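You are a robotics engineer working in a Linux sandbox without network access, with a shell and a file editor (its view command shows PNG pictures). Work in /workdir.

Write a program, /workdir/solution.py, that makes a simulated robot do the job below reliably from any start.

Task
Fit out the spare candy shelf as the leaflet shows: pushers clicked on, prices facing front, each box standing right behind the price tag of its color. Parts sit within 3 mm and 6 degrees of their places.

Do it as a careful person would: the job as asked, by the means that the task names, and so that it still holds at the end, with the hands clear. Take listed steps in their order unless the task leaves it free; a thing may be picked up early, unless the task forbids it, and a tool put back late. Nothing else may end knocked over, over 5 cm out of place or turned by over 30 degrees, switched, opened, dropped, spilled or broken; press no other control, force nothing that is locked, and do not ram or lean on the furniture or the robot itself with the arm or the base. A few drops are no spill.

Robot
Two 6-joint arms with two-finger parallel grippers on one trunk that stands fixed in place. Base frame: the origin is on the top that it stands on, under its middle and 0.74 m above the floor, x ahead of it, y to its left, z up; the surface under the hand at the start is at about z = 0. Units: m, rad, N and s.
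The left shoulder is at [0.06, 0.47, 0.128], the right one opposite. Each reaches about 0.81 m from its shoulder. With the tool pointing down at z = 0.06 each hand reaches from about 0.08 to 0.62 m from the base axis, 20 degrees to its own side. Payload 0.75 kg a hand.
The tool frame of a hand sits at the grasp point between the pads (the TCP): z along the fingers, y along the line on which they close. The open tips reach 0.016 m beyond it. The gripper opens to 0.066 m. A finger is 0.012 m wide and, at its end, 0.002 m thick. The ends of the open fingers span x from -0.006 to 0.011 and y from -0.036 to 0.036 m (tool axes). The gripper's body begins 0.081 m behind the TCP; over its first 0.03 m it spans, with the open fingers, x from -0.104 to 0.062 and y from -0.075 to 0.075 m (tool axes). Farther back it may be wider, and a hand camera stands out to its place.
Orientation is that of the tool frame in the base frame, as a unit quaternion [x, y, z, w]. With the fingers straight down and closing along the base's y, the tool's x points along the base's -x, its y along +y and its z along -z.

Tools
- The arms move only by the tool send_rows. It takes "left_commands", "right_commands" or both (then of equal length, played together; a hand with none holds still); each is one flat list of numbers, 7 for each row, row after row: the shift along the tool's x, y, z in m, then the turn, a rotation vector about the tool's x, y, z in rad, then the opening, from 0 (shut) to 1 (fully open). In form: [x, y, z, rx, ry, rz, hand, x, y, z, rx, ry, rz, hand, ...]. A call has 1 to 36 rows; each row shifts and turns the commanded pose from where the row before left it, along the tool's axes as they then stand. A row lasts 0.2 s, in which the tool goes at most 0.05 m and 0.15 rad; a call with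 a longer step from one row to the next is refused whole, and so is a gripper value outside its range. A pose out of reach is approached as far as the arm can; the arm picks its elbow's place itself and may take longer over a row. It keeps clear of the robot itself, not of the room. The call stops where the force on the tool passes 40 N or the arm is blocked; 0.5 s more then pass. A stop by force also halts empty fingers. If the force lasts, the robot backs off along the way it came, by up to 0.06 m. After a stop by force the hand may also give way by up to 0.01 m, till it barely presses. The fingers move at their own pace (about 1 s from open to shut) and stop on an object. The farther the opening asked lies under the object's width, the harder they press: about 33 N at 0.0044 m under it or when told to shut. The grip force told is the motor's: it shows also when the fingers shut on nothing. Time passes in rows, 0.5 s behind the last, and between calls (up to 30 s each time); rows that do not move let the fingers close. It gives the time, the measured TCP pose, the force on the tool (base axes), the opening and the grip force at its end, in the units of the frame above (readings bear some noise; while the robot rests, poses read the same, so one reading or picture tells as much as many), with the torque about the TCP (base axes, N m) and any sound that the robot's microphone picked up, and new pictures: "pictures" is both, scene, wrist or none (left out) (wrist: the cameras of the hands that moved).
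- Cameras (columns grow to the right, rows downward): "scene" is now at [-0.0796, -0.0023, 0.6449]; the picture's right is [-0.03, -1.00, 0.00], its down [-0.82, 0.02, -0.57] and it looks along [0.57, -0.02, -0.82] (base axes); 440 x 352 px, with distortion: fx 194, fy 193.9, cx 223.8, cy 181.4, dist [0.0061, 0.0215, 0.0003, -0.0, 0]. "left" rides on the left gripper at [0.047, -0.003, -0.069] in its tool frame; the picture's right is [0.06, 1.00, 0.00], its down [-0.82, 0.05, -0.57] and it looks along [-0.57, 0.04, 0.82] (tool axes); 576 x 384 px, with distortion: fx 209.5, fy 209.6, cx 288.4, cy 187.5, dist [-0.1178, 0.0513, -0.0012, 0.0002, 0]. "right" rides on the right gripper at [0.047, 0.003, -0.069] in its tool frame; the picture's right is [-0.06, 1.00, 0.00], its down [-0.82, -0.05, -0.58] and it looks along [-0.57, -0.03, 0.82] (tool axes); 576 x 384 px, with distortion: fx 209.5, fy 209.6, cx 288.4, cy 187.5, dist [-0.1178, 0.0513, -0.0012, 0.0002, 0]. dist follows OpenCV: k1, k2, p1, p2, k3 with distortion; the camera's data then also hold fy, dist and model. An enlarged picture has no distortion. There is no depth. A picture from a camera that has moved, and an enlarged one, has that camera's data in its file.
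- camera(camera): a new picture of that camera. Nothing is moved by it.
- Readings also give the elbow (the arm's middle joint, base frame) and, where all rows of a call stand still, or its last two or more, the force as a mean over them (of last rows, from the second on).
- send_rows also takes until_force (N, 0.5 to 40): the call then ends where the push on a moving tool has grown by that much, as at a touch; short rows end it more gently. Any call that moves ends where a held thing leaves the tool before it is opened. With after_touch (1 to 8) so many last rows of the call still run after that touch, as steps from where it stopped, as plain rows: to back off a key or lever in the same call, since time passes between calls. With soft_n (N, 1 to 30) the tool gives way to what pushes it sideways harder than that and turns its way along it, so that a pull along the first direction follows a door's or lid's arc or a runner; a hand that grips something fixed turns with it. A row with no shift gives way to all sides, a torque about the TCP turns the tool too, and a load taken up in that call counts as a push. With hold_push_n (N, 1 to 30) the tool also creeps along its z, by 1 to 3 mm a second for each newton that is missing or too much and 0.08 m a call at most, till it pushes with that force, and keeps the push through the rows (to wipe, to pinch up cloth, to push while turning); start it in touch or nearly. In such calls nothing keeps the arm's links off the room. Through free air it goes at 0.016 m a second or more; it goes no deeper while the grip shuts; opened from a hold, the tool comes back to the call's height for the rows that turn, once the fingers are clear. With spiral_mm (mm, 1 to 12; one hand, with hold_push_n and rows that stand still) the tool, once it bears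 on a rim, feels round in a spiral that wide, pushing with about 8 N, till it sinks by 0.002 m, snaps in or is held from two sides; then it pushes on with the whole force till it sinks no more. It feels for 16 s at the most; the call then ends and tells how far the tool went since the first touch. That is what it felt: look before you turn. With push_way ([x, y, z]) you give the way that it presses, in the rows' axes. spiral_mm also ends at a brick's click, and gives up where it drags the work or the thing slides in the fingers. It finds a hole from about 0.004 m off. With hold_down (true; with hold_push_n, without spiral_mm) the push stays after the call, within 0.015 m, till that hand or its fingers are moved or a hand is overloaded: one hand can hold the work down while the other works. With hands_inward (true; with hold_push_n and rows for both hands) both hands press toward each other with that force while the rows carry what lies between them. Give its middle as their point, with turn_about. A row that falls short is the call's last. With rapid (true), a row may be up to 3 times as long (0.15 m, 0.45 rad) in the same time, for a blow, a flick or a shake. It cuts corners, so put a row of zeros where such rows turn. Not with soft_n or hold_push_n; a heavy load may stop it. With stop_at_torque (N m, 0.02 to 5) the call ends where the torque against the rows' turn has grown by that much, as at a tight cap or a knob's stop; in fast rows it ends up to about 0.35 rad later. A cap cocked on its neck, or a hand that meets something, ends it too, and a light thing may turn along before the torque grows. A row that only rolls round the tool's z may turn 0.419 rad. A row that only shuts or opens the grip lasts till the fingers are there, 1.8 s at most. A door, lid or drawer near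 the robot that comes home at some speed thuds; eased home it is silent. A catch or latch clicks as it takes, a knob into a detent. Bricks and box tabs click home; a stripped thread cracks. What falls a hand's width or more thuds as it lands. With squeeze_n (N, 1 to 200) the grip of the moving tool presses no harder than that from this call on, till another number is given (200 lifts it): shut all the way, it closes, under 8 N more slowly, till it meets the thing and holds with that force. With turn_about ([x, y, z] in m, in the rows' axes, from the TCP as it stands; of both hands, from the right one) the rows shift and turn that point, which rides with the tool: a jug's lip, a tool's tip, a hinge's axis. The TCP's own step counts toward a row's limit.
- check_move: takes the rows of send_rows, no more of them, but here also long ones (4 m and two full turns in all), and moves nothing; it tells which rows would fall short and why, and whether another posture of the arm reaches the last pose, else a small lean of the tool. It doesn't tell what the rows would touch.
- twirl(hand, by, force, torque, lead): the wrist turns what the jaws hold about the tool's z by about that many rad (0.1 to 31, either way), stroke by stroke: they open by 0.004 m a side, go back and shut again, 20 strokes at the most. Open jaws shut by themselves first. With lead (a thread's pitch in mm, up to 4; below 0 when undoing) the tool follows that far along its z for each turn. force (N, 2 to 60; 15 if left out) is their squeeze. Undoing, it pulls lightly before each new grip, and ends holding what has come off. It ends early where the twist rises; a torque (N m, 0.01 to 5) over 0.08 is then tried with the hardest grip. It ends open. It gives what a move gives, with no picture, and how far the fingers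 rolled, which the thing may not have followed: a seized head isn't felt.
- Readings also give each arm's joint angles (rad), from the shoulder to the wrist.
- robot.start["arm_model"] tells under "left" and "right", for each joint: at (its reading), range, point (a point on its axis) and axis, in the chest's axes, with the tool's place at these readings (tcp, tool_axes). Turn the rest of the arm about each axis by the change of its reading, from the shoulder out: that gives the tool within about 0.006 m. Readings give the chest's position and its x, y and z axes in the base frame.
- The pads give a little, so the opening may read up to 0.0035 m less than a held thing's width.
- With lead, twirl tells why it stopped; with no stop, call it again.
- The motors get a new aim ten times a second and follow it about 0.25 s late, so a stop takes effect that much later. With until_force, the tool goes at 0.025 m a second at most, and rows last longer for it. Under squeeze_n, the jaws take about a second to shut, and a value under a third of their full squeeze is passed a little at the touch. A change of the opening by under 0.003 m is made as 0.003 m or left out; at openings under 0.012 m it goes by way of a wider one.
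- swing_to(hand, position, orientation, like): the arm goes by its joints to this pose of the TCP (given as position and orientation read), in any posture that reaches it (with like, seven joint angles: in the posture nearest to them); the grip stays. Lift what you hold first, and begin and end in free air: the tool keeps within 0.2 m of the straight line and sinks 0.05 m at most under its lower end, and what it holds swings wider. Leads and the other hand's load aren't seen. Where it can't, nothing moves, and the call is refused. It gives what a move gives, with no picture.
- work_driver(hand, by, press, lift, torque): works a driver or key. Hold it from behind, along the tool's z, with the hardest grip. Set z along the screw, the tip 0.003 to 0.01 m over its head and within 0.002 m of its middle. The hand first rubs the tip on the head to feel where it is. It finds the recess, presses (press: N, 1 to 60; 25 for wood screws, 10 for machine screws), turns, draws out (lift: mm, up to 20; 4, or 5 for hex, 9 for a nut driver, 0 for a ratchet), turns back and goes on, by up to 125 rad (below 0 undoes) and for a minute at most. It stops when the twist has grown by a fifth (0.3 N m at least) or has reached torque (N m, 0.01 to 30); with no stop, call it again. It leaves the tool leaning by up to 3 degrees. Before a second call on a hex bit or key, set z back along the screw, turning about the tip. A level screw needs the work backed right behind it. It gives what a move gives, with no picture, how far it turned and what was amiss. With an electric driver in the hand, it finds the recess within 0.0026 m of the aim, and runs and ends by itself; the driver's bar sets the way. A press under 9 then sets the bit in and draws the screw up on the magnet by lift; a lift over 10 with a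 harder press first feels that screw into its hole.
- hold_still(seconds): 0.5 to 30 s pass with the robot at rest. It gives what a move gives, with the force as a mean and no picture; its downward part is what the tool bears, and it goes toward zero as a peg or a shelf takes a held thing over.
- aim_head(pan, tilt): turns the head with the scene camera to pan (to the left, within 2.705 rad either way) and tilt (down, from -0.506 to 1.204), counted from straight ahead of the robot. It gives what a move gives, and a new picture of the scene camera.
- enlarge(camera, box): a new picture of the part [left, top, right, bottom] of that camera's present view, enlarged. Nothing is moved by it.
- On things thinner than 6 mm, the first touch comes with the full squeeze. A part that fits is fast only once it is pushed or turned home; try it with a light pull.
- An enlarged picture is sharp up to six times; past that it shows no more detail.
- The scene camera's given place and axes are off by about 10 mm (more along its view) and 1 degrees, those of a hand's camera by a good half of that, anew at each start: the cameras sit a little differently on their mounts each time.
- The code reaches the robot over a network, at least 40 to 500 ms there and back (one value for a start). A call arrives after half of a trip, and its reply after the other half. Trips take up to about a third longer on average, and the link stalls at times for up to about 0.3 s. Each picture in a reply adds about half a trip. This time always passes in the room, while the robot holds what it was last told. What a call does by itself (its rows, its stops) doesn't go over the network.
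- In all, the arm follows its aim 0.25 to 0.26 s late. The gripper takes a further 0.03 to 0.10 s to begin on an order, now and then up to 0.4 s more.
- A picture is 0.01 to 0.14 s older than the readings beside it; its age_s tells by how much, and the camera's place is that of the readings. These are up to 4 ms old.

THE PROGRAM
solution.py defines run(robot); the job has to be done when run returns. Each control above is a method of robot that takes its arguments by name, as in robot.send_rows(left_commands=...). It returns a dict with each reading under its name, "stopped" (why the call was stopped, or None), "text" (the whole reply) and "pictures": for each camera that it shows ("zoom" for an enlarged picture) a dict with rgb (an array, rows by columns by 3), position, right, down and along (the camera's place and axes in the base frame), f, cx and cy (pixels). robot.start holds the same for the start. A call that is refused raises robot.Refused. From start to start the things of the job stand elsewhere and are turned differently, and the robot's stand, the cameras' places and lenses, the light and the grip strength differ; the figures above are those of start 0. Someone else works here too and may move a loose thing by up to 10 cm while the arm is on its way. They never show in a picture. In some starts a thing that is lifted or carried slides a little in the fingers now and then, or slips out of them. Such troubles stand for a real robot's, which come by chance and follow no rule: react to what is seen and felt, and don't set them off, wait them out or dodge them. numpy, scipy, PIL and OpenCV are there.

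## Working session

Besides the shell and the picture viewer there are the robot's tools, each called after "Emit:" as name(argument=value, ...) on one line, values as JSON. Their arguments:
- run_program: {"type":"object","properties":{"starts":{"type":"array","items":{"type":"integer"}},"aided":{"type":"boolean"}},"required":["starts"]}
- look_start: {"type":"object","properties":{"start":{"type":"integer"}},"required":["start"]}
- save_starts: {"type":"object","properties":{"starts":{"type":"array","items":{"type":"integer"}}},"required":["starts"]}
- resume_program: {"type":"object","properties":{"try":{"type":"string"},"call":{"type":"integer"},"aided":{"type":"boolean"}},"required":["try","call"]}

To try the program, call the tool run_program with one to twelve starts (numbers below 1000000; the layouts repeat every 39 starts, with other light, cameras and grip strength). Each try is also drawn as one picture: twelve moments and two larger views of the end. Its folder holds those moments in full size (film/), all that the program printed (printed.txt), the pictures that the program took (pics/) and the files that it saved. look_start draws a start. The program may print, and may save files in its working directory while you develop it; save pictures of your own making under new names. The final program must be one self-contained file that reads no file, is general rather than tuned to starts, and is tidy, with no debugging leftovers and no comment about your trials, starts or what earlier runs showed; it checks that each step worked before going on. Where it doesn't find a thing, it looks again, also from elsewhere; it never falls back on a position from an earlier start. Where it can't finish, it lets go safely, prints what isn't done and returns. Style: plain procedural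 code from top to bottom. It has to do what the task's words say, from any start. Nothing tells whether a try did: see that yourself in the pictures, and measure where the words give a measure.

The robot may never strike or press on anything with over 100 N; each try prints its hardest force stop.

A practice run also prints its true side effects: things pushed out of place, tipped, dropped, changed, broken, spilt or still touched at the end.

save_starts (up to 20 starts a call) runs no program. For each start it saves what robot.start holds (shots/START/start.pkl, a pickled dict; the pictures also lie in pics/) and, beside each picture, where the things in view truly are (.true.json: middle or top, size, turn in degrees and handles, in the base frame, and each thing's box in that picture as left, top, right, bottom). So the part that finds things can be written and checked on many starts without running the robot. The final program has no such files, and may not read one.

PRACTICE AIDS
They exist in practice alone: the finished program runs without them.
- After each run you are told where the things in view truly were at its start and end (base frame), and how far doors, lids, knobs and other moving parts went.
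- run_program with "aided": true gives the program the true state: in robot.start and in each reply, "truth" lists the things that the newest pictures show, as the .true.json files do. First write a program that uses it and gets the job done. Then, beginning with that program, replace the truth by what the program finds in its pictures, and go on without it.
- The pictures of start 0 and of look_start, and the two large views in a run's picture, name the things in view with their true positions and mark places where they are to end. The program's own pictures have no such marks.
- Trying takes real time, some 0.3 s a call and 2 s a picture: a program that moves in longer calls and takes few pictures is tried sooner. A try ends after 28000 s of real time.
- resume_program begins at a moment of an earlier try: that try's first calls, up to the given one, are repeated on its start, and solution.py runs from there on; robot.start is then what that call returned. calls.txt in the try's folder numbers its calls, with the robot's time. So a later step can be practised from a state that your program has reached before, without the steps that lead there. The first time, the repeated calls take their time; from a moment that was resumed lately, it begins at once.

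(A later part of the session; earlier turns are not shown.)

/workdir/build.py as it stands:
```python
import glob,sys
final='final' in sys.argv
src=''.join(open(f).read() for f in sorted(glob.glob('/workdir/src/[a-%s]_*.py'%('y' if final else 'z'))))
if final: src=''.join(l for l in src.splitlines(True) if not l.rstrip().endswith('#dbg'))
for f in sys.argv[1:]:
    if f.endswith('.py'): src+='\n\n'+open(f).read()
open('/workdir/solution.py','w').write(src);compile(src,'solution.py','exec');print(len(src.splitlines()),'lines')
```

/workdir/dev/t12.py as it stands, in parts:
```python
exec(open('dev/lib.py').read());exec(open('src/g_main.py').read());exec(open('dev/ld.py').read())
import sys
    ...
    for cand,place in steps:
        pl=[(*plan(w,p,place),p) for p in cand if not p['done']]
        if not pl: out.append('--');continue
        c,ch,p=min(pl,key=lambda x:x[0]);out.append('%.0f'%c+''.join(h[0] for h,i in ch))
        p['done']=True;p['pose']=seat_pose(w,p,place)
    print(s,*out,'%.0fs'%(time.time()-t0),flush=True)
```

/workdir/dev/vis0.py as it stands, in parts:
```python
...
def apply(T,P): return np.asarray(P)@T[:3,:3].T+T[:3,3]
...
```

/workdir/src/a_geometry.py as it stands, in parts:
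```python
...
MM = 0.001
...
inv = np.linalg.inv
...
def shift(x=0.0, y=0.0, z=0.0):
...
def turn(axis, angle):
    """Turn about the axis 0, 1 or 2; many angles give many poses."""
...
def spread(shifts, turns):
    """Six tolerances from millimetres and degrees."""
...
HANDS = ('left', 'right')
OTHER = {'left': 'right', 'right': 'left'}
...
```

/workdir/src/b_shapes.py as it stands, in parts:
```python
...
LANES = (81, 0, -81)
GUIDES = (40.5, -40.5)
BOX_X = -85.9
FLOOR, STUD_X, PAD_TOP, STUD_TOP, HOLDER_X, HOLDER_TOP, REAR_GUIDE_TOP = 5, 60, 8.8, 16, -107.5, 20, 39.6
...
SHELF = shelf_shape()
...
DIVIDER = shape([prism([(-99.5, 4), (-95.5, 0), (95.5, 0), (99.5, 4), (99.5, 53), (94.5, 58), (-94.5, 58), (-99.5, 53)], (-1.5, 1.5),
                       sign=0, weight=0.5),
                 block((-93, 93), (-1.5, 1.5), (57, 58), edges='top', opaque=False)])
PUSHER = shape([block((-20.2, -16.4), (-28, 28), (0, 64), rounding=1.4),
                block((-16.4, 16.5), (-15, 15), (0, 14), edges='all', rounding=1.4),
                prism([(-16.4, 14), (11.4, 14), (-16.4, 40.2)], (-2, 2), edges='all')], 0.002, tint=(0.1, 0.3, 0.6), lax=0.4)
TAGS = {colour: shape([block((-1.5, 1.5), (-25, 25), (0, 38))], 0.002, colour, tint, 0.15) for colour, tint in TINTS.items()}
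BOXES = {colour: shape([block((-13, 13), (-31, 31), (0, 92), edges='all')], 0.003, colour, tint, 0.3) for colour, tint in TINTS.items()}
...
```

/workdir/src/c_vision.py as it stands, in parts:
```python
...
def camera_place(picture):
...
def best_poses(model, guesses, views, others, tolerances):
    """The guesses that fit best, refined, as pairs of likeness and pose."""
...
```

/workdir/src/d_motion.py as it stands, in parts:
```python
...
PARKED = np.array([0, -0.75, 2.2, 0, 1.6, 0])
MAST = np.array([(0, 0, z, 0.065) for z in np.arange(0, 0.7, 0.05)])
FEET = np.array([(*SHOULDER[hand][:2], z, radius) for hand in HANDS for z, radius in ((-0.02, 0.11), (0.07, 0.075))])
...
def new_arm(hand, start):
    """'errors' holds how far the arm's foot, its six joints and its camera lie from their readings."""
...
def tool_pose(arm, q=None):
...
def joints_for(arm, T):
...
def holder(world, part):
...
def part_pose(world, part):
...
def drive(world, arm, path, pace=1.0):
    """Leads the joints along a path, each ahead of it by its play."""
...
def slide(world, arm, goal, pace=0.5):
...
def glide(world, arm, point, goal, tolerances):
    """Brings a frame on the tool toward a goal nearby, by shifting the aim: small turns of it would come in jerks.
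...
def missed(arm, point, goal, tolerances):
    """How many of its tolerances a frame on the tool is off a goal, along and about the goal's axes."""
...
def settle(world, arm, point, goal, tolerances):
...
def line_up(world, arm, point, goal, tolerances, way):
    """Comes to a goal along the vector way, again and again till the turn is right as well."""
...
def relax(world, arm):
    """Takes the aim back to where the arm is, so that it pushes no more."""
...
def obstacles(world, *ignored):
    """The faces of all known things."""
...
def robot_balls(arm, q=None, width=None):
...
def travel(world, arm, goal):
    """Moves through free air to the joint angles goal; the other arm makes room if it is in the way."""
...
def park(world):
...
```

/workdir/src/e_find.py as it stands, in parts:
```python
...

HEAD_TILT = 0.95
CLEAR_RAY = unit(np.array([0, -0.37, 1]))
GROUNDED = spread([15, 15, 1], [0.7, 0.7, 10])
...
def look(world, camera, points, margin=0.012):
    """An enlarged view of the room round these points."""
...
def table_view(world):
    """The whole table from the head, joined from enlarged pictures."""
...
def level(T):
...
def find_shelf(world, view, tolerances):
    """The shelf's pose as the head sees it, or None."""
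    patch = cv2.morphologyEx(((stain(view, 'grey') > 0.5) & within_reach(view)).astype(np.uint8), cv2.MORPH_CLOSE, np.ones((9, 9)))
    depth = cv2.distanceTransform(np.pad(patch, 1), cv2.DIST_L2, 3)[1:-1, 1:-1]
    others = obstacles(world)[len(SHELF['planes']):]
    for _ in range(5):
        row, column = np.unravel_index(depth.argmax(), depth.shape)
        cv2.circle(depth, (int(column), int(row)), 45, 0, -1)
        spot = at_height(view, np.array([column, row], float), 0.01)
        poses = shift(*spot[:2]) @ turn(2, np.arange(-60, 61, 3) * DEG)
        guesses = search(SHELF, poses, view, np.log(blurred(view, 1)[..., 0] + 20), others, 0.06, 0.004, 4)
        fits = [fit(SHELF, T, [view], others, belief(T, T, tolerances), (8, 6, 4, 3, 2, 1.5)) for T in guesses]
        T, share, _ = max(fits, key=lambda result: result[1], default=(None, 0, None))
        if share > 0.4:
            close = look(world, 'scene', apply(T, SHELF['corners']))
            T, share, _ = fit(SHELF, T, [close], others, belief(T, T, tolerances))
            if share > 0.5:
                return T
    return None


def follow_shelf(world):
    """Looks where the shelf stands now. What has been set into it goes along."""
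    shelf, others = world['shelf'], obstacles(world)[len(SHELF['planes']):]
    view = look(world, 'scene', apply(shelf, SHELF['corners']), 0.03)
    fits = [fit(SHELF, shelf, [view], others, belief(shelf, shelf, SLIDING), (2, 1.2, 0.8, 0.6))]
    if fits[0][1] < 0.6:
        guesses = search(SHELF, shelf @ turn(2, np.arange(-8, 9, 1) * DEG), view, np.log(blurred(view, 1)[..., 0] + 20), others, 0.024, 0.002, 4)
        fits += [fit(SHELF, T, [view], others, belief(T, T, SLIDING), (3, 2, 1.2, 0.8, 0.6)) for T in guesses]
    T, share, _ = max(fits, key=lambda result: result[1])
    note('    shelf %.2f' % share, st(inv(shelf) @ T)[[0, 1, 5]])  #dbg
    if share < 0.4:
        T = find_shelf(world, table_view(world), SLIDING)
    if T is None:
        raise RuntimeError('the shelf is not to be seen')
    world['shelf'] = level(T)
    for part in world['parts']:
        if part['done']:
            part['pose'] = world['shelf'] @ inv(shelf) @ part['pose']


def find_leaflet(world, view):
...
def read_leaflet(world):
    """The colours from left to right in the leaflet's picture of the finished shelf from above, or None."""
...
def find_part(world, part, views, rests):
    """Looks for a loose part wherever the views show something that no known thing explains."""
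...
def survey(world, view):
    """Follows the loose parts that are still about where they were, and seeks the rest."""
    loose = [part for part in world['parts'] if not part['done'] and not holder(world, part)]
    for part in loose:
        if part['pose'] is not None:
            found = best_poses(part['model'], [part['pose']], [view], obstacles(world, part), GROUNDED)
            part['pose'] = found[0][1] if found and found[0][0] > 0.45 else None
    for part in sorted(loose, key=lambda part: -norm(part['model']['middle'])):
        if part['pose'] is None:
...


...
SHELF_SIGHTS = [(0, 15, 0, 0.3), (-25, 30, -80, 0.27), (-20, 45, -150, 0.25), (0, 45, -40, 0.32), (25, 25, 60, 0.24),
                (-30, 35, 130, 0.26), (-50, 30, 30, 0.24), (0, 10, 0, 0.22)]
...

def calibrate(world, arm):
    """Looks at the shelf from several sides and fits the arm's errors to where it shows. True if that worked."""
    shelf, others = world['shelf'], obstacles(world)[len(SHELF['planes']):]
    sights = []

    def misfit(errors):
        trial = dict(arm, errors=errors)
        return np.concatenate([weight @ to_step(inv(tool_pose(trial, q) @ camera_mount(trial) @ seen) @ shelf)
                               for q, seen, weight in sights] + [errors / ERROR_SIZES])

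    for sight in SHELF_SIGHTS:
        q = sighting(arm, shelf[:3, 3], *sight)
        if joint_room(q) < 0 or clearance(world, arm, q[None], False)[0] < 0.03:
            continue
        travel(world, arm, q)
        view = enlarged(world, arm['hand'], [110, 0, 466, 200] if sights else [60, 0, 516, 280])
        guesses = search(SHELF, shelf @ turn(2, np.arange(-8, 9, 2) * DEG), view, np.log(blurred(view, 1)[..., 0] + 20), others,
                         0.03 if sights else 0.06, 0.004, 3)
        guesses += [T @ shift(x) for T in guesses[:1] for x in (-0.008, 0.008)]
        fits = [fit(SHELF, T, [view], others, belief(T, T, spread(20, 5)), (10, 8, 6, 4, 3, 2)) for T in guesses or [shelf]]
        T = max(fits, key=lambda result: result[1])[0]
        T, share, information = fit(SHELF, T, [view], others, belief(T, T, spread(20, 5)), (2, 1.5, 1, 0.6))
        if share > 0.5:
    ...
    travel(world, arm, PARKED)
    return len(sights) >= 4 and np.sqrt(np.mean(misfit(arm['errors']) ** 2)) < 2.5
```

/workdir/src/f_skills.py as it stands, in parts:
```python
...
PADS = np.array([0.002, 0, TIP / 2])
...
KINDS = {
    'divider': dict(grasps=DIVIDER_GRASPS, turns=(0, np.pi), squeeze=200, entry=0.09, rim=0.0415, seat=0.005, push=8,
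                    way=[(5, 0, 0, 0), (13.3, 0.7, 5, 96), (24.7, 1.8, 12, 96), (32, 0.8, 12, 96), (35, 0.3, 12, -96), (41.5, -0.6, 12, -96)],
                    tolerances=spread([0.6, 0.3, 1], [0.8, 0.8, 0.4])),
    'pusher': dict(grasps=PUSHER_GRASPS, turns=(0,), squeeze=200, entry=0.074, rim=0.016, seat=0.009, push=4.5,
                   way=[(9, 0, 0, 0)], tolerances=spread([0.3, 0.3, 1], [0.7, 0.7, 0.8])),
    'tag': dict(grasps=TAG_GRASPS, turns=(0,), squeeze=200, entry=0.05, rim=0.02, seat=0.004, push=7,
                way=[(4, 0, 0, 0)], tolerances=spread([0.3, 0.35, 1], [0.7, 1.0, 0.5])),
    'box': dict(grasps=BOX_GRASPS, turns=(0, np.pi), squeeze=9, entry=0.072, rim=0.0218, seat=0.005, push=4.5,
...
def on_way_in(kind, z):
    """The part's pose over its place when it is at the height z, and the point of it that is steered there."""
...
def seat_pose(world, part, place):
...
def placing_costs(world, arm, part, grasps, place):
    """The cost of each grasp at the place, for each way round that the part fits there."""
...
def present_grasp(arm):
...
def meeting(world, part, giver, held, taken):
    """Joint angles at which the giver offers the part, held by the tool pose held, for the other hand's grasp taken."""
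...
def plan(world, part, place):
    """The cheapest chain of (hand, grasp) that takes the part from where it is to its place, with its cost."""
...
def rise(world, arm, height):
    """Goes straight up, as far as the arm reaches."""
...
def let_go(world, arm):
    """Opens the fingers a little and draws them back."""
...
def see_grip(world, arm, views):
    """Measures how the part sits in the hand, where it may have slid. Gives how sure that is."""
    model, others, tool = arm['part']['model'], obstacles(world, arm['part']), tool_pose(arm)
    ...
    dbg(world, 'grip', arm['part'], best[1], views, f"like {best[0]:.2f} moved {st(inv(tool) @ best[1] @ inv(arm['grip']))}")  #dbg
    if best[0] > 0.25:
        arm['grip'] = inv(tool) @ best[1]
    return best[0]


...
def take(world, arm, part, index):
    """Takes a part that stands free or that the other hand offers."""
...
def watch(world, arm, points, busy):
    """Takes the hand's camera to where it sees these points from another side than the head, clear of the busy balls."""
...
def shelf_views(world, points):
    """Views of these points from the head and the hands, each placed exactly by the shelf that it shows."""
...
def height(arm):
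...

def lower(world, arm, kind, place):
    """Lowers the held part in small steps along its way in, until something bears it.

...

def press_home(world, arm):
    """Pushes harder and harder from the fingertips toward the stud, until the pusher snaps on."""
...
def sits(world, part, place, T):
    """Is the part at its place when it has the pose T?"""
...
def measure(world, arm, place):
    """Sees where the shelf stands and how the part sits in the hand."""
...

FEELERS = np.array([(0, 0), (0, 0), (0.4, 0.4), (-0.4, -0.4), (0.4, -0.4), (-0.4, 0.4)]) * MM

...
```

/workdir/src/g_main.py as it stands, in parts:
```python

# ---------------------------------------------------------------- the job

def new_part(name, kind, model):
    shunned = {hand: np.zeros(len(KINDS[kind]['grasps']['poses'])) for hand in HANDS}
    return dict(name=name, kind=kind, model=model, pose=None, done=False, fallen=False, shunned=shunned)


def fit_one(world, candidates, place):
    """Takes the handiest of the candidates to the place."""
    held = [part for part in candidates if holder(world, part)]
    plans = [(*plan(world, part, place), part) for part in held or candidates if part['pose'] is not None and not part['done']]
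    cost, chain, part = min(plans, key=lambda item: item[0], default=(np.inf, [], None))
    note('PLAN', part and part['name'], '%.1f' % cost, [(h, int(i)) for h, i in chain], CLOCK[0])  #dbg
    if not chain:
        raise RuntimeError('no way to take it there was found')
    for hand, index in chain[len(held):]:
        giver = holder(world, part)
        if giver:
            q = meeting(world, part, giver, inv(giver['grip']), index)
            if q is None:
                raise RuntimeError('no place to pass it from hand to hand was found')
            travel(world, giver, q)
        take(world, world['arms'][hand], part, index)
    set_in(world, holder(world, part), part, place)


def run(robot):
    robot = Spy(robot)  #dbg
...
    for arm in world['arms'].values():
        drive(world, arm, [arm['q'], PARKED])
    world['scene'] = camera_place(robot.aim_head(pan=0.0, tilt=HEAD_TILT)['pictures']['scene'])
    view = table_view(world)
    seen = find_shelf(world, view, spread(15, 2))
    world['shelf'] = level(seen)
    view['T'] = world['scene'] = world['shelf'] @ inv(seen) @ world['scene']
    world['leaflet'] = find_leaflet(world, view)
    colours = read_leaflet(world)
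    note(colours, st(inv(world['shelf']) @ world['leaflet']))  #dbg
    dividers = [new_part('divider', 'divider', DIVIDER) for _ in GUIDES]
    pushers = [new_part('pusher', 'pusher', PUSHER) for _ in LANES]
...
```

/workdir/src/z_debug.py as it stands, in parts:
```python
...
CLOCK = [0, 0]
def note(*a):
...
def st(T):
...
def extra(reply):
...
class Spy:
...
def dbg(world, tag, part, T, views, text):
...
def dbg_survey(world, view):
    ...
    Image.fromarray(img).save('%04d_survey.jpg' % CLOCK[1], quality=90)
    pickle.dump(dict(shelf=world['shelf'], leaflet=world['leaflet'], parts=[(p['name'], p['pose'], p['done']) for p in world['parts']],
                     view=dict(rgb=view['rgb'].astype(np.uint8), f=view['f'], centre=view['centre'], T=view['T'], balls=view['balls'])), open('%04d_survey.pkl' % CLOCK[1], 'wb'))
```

View /workdir/runs/014_start0/film.png

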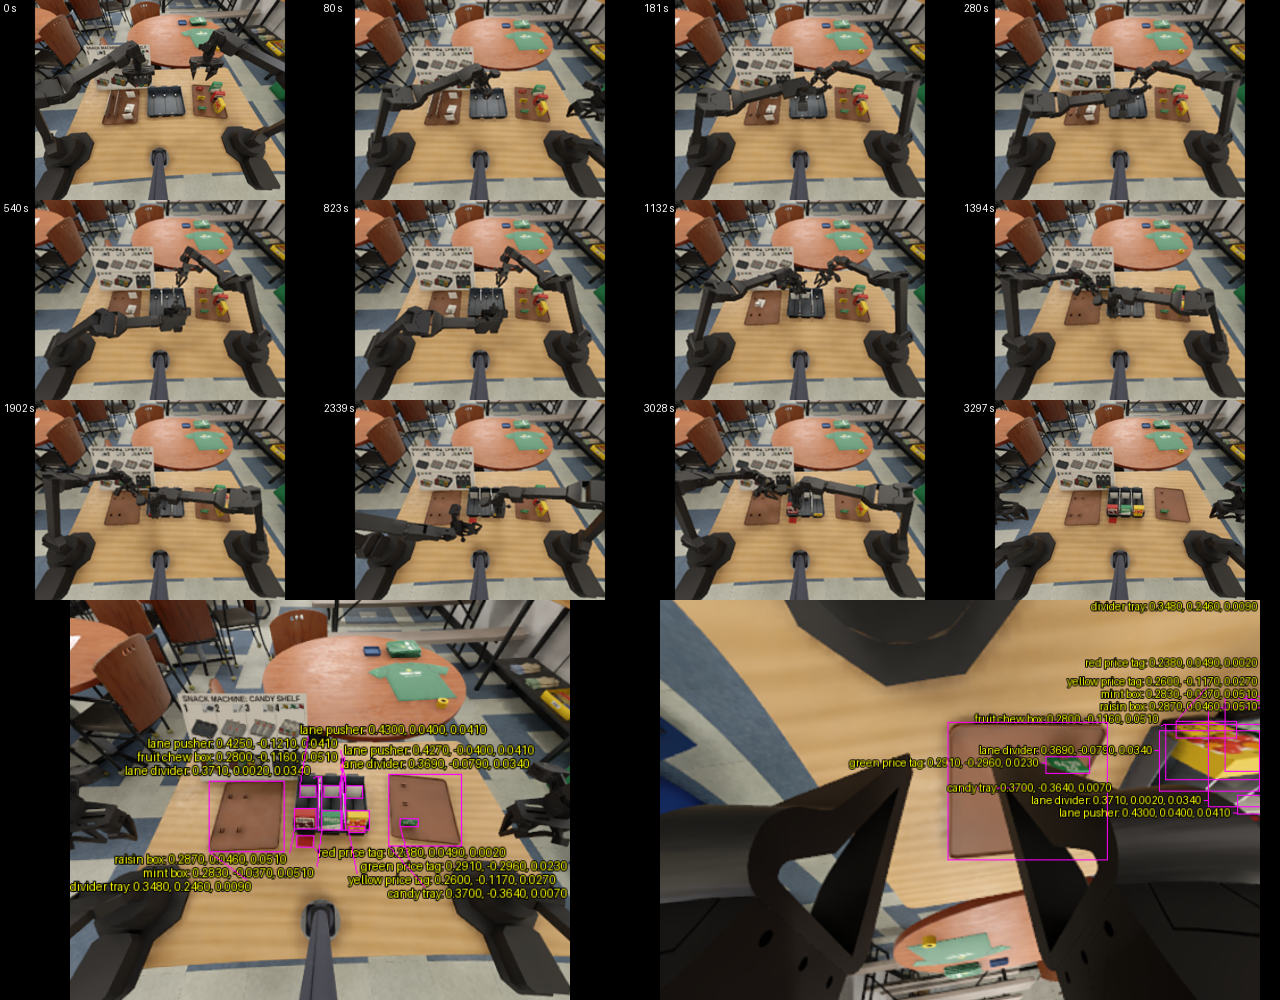

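```bash
cd /workdir && python3 - <<'EOF'
p='src/d_motion.py';s=open(p).read()
s=s.replace("MAST = np.array([(0, 0, z, 0.065) for z in np.arange(0, 0.7, 0.05)])","MAST = np.array([(-0.25 * min(z, 0.25), 0, z, 0.055) for z in np.arange(0, 0.7, 0.05)])")
open(p,'w').write(s)

p='src/e_find.py';s=open(p).read()
s=s.replace("""        guesses += [T @ shift(x) for T in guesses[:1] for x in (-0.008, 0.008)]
""","""        guesses += [T @ shift(x * MM, y * MM) for T in guesses[:1] for x, y in ((-8, 0), (8, 0), (0, LANES[0]), (0, LANES[2]))]
""")
s=s.replace("""    for sight in SHELF_SIGHTS:
        q = sighting""","""    arm['errors'] = np.r_[world['arms'][OTHER[arm['hand']]]['errors'][:2], np.zeros(16)]
    for sight in SHELF_SIGHTS[first:] + SHELF_SIGHTS[:first]:
        q = sighting""").replace("def calibrate(world, arm):","def calibrate(world, arm, first):")
s=s.replace("""    return len(sights) >= 4 and np.sqrt(np.mean(misfit(arm['errors']) ** 2)) < 2.5""","""    note('calibrated', len(sights), np.sqrt(np.mean(misfit(arm['errors']) ** 2)), arm['errors'][:3] * 1000, CLOCK[0])  #dbg
    return len(sights) >= 4 and np.sqrt(np.mean(misfit(arm['errors']) ** 2)) < 2.5 and abs(arm['errors'][1]) < 0.052""")
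s=s.replace("""        if share > 0.5:
            weight =""","""        note('   sight %.2f' % share, st(inv(shelf) @ T))  #dbg
        if share > 0.5:
            weight =""")
s=s.replace("""        if part['pose'] is None:
            part['pose'] = find_part(world, part, [view], part['model']['rests'][:9 if part['fallen'] else 2 if part['model'] is PUSHER else 1])
""","""        rests = part['model']['rests']
        for choice in [rests] if part['fallen'] else [rests[:2 if part['kind'] == 'pusher' else 1], rests]:
            if part['pose'] is None:
                part['pose'] = find_part(world, part, [view], choice)
""")
open(p,'w').write(s)

p='src/f_skills.py';s=open(p).read()
s=s.replace("way=[(5, 0, 0, 0), (13.3, 0.7, 5, 96), (24.7, 1.8, 12, 96), (32, 0.8, 12, 96), (35, 0.3, 12, -96), (41.5, -0.6, 12, -96)]",
 "way=[(5, 0, 0, 0), (13.3, 0.6, 5, 0), (24.7, 1.5, 12, 0), (35, 0.3, 12, 0), (38, -0.1, 12, -96), (42, -0.6, 12, -96)]")
s=s.replace("rim=0.02, seat=0.004, push=7,\n                way=[(4, 0, 0, 0)]","rim=0.02, seat=0.008, push=6,\n                way=[(8, 0, 0, 0)]")
old=s[s.index("def lower(world"):s.index("def press_home")]
new='''def lower(world, arm, kind, site):
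    """Lowers the held part in small steps along its way in, until something bears it.

    Where the way levels out, the part swings between the pads, as its front end already stands on the floor.
    """
    forces, limit, steepest = [], 4.5, on_way_in(kind, kind['rim'])[0][2, 0]
    while len(forces) < 3 or (forces[-1] < max(forces[:2]) + limit and len(forces) < 45 and height(arm) > kind['seat'] - 0.006):
        pose, steered = on_way_in(kind, height(arm) - 0.0022)
        pads = shift(*apply(inv(arm['grip']), [PADS])[0])
        swing = np.clip((tool_pose(arm) @ arm['grip'])[2, 0] - pose[2, 0], 0, steepest - pose[2, 0])
        arm['grip'] = arm['grip'] @ pads @ turn(1, swing) @ inv(pads)
        reply = glide(world, arm, arm['grip'] @ steered, site @ pose @ steered, kind['tolerances'] * [1, 1, 0.7, 2, 2, 2])
        forces.append(reply[arm['hand'] + '_mean force'][2])
        limit = kind['push'] if height(arm) < 0.65 * kind['seat'] + 0.35 * kind['rim'] else 4.5
        note('     lower', st(inv(site @ pose @ steered) @ tool_pose(arm) @ arm['grip'] @ steered)[[0, 1, 3, 4, 5]], 'z %.1f' % (1000 * height(arm)), np.array(reply[arm['hand'] + '_mean force']), extra(reply))  #dbg


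'''
s=s.replace(old,new)
old=s[s.index("FEELERS = "):]
new='''def hover(world, arm, place):
    """Takes the held part up to where it is carried in, and from there lines it up just over its rim."""
    kind, site = KINDS[arm['part']['kind']], world['shelf'] @ shift(*place)
    if height(arm) < kind['entry'] - 0.01:
        rise(world, arm, kind['entry'] - height(arm))
    slide(world, arm, site @ on_way_in(kind, kind['entry'] - 0.004)[0] @ inv(arm['grip']), 0.3)
    pose, steered = on_way_in(kind, kind['rim'] + 0.009)
    line_up(world, arm, arm['grip'] @ steered, site @ pose @ steered, kind['tolerances'] * [3, 3, 2, 1, 1, 1], -0.012 * Z)
    measure(world, arm, place)


FEELERS = np.array([(0, 0), (0, 0), (0.3, 0.3), (-0.3, -0.3), (0, 0), (0.3, -0.5), (-0.3, 0.5), (0, 0),
                    (0, 0), (0.7, 0.2), (-0.7, -0.2), (0, -0.8)]) * MM


def feel_in(world, arm, part, place):
    """Lowers the part till it sits. Where it comes down on a rim, it is lifted a little and tried a hair aside."""
    kind, askew = KINDS[part['kind']], False
    for count, feeler in enumerate(FEELERS):
        if askew or count % 4 == 0:
            hover(world, arm, place)
        site, world['heard'] = world['shelf'] @ shift(*place + feeler), ''
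        lower(world, arm, kind, site)
        if height(arm) < kind['seat'] + 0.004:
            if part['kind'] == 'pusher':
                press_home(world, arm)
            relax(world, arm)
            if 'snap' in world['heard'] if part['kind'] == 'pusher' else measure(world, arm, place) and sits(world, part, place, part_pose(world, part)):
                return
        note('   NOT IN', st(inv(seat_pose(world, part, place)) @ part_pose(world, part)))  #dbg
        lifted = site @ shift(z=0.007) @ on_way_in(kind, height(arm))[0]
        settle(world, arm, arm['grip'], lifted, kind['tolerances'] * [3, 3, 1.5, 2, 2, 2])
        measure(world, arm, place)
        askew = missed(arm, arm['grip'], lifted, kind['tolerances'])[3:].max() > 3.5
    raise RuntimeError(f"the {part['name']} doesn't go in")


def set_in(world, arm, part, place):
    """Carries the held part over its place, sets it in while the other hand watches, and lets go."""
    kind, model = KINDS[part['kind']], part['model']
    arm['grip'] = arm['grip'] @ turn(2, kind['turns'][placing_costs(world, arm, part, present_grasp(arm), place).argmin()])
    entry = world['shelf'] @ shift(*place) @ on_way_in(kind, kind['entry'])[0]
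    over, seat = (shift(z=z - kind['entry']) @ entry for z in (kind['rim'] + 0.009, kind['seat']))
    travel(world, arm, joints_for(arm, entry @ inv(arm['grip'])))
    busy = robot_balls(arm, joints_for(arm, np.array([entry, seat]) @ inv(arm['grip']))).reshape(-1, 4)
    watch(world, world['arms'][OTHER[arm['hand']]], apply(over, model['points'][model['points'][:, 2] < 0.02][::5]), busy)
    measure(world, arm, place)
    world['heard'] = ''
    try:
        feel_in(world, arm, part, place)
    except RuntimeError:
        if part['kind'] != 'pusher' or 'snap' not in world['heard']:
            raise
    arm['part'] = None
    part.update(place=place, pose=seat_pose(world, part, place))
    let_go(world, arm)
    rise(world, arm, 0.04)
    follow_shelf(world)  #dbg
    seat = seat_pose(world, part, place)  #dbg
    views = shelf_views(world, apply(seat, model['corners']))  #dbg
    found = best_poses(model, [seat], views, obstacles(world, part), spread(3, 3))  #dbg
    dbg(world, 'done', part, found[0][1] if found else seat, views, f"like {found[0][0]:.2f} off {st(inv(seat) @ found[0][1])}" if found else 'none')  #dbg
'''
s=s.replace(old,new)
s=s.replace("""    if best[0] > 0.25:
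        arm['grip'] = inv(tool) @ best[1]
    return best[0]
""","""    if best[0] > 0.25:
        arm['grip'] = inv(tool) @ best[1]
    return best[0] > 0.25
""").replace("where it may have slid. Gives how sure that is.","where it may have slid. True if it was seen.")
open(p,'w').write(s)

p='src/e_find.py';s=open(p).read()
s=s.replace("if part['done']:","if part['place']:").replace("not part['done']","not part['place']")
open(p,'w').write(s)
p='src/z_debug.py';s=open(p).read()
s=s.replace("p['done']","p['place']")
open(p,'w').write(s)

open('src/g_main.py','w').write('''

# ---------------------------------------------------------------- the job

HEAD_AIMS = ((0, 0.95), (0.15, 0.9), (-0.15, 0.9), (0, 0.8))
TRIES = 10


def new_part(name, kind, model):
    """'place' is where on the shelf the part has been set; 'shunned' holds extra costs of grasps that have failed."""
    shunned = {hand: np.zeros(len(KINDS[kind]['grasps']['poses'])) for hand in HANDS}
    return dict(name=name, kind=kind, model=model, pose=None, place=None, fallen=False, shunned=shunned)


def get_bearings(world):
    """Finds the shelf and reads the leaflet, turning the head if need be. Gives the lanes' colours."""
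    for arm in world['arms'].values():
        drive(world, arm, [arm['q'], PARKED])
    for pan, tilt in HEAD_AIMS:
        world.update(scene=camera_place(world['robot'].aim_head(pan=pan, tilt=tilt)['pictures']['scene']), shelf=None, leaflet=None)
        view = table_view(world)
        seen = find_shelf(world, view, spread(15, 2))
        if seen is not None:
            world['shelf'] = level(seen)
            view['T'] = world['scene'] = world['shelf'] @ inv(seen) @ world['scene']
            world['leaflet'] = find_leaflet(world, view)
            colours = read_leaflet(world)
            note(colours, st(inv(world['shelf']) @ world['leaflet']))  #dbg
            if colours:
                return colours
    raise RuntimeError('the shelf or its leaflet is not to be seen')


def list_steps(world, colours):
    """The leaflet's steps: the parts that will do for each, and its place on the shelf."""
    dividers = [new_part('divider', 'divider', DIVIDER) for _ in GUIDES]
    pushers = [new_part('pusher', 'pusher', PUSHER) for _ in LANES]
    tags = [new_part(f'{colour} price tag', 'tag', TAGS[colour]) for colour in colours]
    boxes = [new_part(f'{colour} box', 'box', BOXES[colour]) for colour in colours]
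    world['parts'] = dividers + pushers + tags + boxes
    return ([(dividers, (0, y * MM)) for y in GUIDES] + [(pushers, (STUD_X * MM, y * MM)) for y in LANES]
            + [([tag], (HOLDER_X * MM, y * MM)) for tag, y in zip(tags, LANES)]
            + [([box], (BOX_X * MM, y * MM)) for box, y in zip(boxes, LANES)])


def open_steps(steps):
    return [(candidates, place) for candidates, place in steps if all(part['place'] != place for part in candidates)]


def take_stock(world):
    """With the arms out of the way, checks the parts that have been set in and finds the others."""
    park(world)
    follow_shelf(world)
    view = look(world, 'scene', apply(world['shelf'], SHELF['corners']))
    for part in world['parts']:
        if part['place'] and part['kind'] != 'pusher':
            found = best_poses(part['model'], [part['pose']], [view], obstacles(world, part), spread([2, 2, 1], 2))
            note('   stock', part['name'], ('%.2f' % found[0][0], st(inv(part['pose']) @ found[0][1])) if found else None)  #dbg
            if not (found and found[0][0] > 0.3 and sits(world, part, part['place'], found[0][1])):
                note('   ASTRAY', part['name'])  #dbg
                dbg(world, 'astray', part, found[0][1] if found else part['pose'], [view], '')  #dbg
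    view = table_view(world)
    survey(world, view)
    dbg_survey(world, view)  #dbg


def fit_one(world, candidates, place):
    """Takes the handiest of the candidates to the place."""
    held = [part for part in candidates if holder(world, part)]
    plans = [(*plan(world, part, place), part) for part in held or candidates if part['pose'] is not None and not part['place']]
    if not plans:
        raise RuntimeError(f"the {candidates[0]['name']} is not to be seen")
    cost, chain, part = min(plans, key=lambda item: item[0])
    note('PLAN', part['name'], '%.1f' % cost, [(h, int(i)) for h, i in chain], CLOCK[0])  #dbg
    if not chain:
        raise RuntimeError(f"no way was found to take the {part['name']} to its place")
    for hand, index in chain[len(held):]:
        giver = holder(world, part)
        if giver:
            q = meeting(world, part, giver, inv(giver['grip']), index)
            if q is None:
                raise RuntimeError(f"no place was found to pass the {part['name']} from hand to hand")
            travel(world, giver, q)
            see_grip(world, giver, [look(world, giver['hand'], apply(part_pose(world, part), part['model']['corners']))])
        take(world, world['arms'][hand], part, index)
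    set_in(world, holder(world, part), part, place)


def draw_back(world):
    for arm in world['arms'].values():
        if tool_pose(arm)[2, 3] < 0.14:
            rise(world, arm, 0.15 - tool_pose(arm)[2, 3])


def work(world, steps):
    """Does the first step that is still open, over and over, till none is left or one has been tried too often."""
    tries = {place: 0 for _, place in steps}
    while max(tries.values()) < TRIES:
        try:
            draw_back(world)
            if not any(arm['part'] for arm in world['arms'].values()):
                take_stock(world)
            if not open_steps(steps):
                return
            fit_one(world, *open_steps(steps)[0])
        except RuntimeError as trouble:
            print('Trying again:', trouble)
            note('TROUBLE', trouble, CLOCK)  #dbg
        tries[(open_steps(steps) or steps)[0][1]] += 1


def run(robot):
    robot = Spy(robot)  #dbg
    world = dict(robot=robot, arms={hand: new_arm(hand, robot.start) for hand in HANDS}, shelf=None, leaflet=None, parts=[], heard='')
    steps = list_steps(world, get_bearings(world))
    survey(world, table_view(world))
    for arm in world['arms'].values():
        if not any(calibrate(world, arm, first) for first in (0, 3, 7)):
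            raise RuntimeError(f"the {arm['hand']} hand's camera doesn't find the shelf")
    work(world, steps)
''')
p='src/e_find.py';s=open(p).read()
s=s.replace("HEAD_TILT = 0.95\n","")
open(p,'w').write(s)
EOF
sed -i "s/if not p\['done'\]\]/if not p['place']]/; s/p\['done'\]=True/p['place']=place/" dev/t12.py
python3 build.py && (OMP_NUM_THREADS=1 python3 dev/t12.py 0 > /tmp/a0.txt 2>&1 & OMP_NUM_THREADS=1 python3 dev/t12.py 1 > /tmp/a1.txt 2>&1; wait; cat /tmp/a0.txt /tmp/a1.txt | sort -n | grep -E "rl|inf|Err|[5-9][lr] ")
```

```text
1573 lines
5 2l 5l 3l 4l 3r 2r 2r 2r 2r 2r 2r 3s
6 2l 2l 3l 3l 7lr 14rlr 2r 2r 4r 2r 2r 9s
8 2l 2l 3l 8lr 7lr 14rlr 2r 2r 3r 2r 2r 3s
9 2l 2l 3l 3l 7lr 14rlr 2r 2r 3r 2r 2r 8s
23 2l 5l 3l 3l 3r 2r 2r 2r 2r 2r 2r 3s
28 2l 5l 3l 4l 7lr 2r 2r 2r 3r 2r 2r 3s
29 2l 5l 3l 4r 7lr 2r 2r 2r 2r 2r 2r 3s
32 2l 5l 3l 7lr 7lr 2r 2r 2r 2r 2r 2r 3s
34 2l 2l 3l 3l 7lr 15rlr 2r 2r 3r 2r 2r 3s
```

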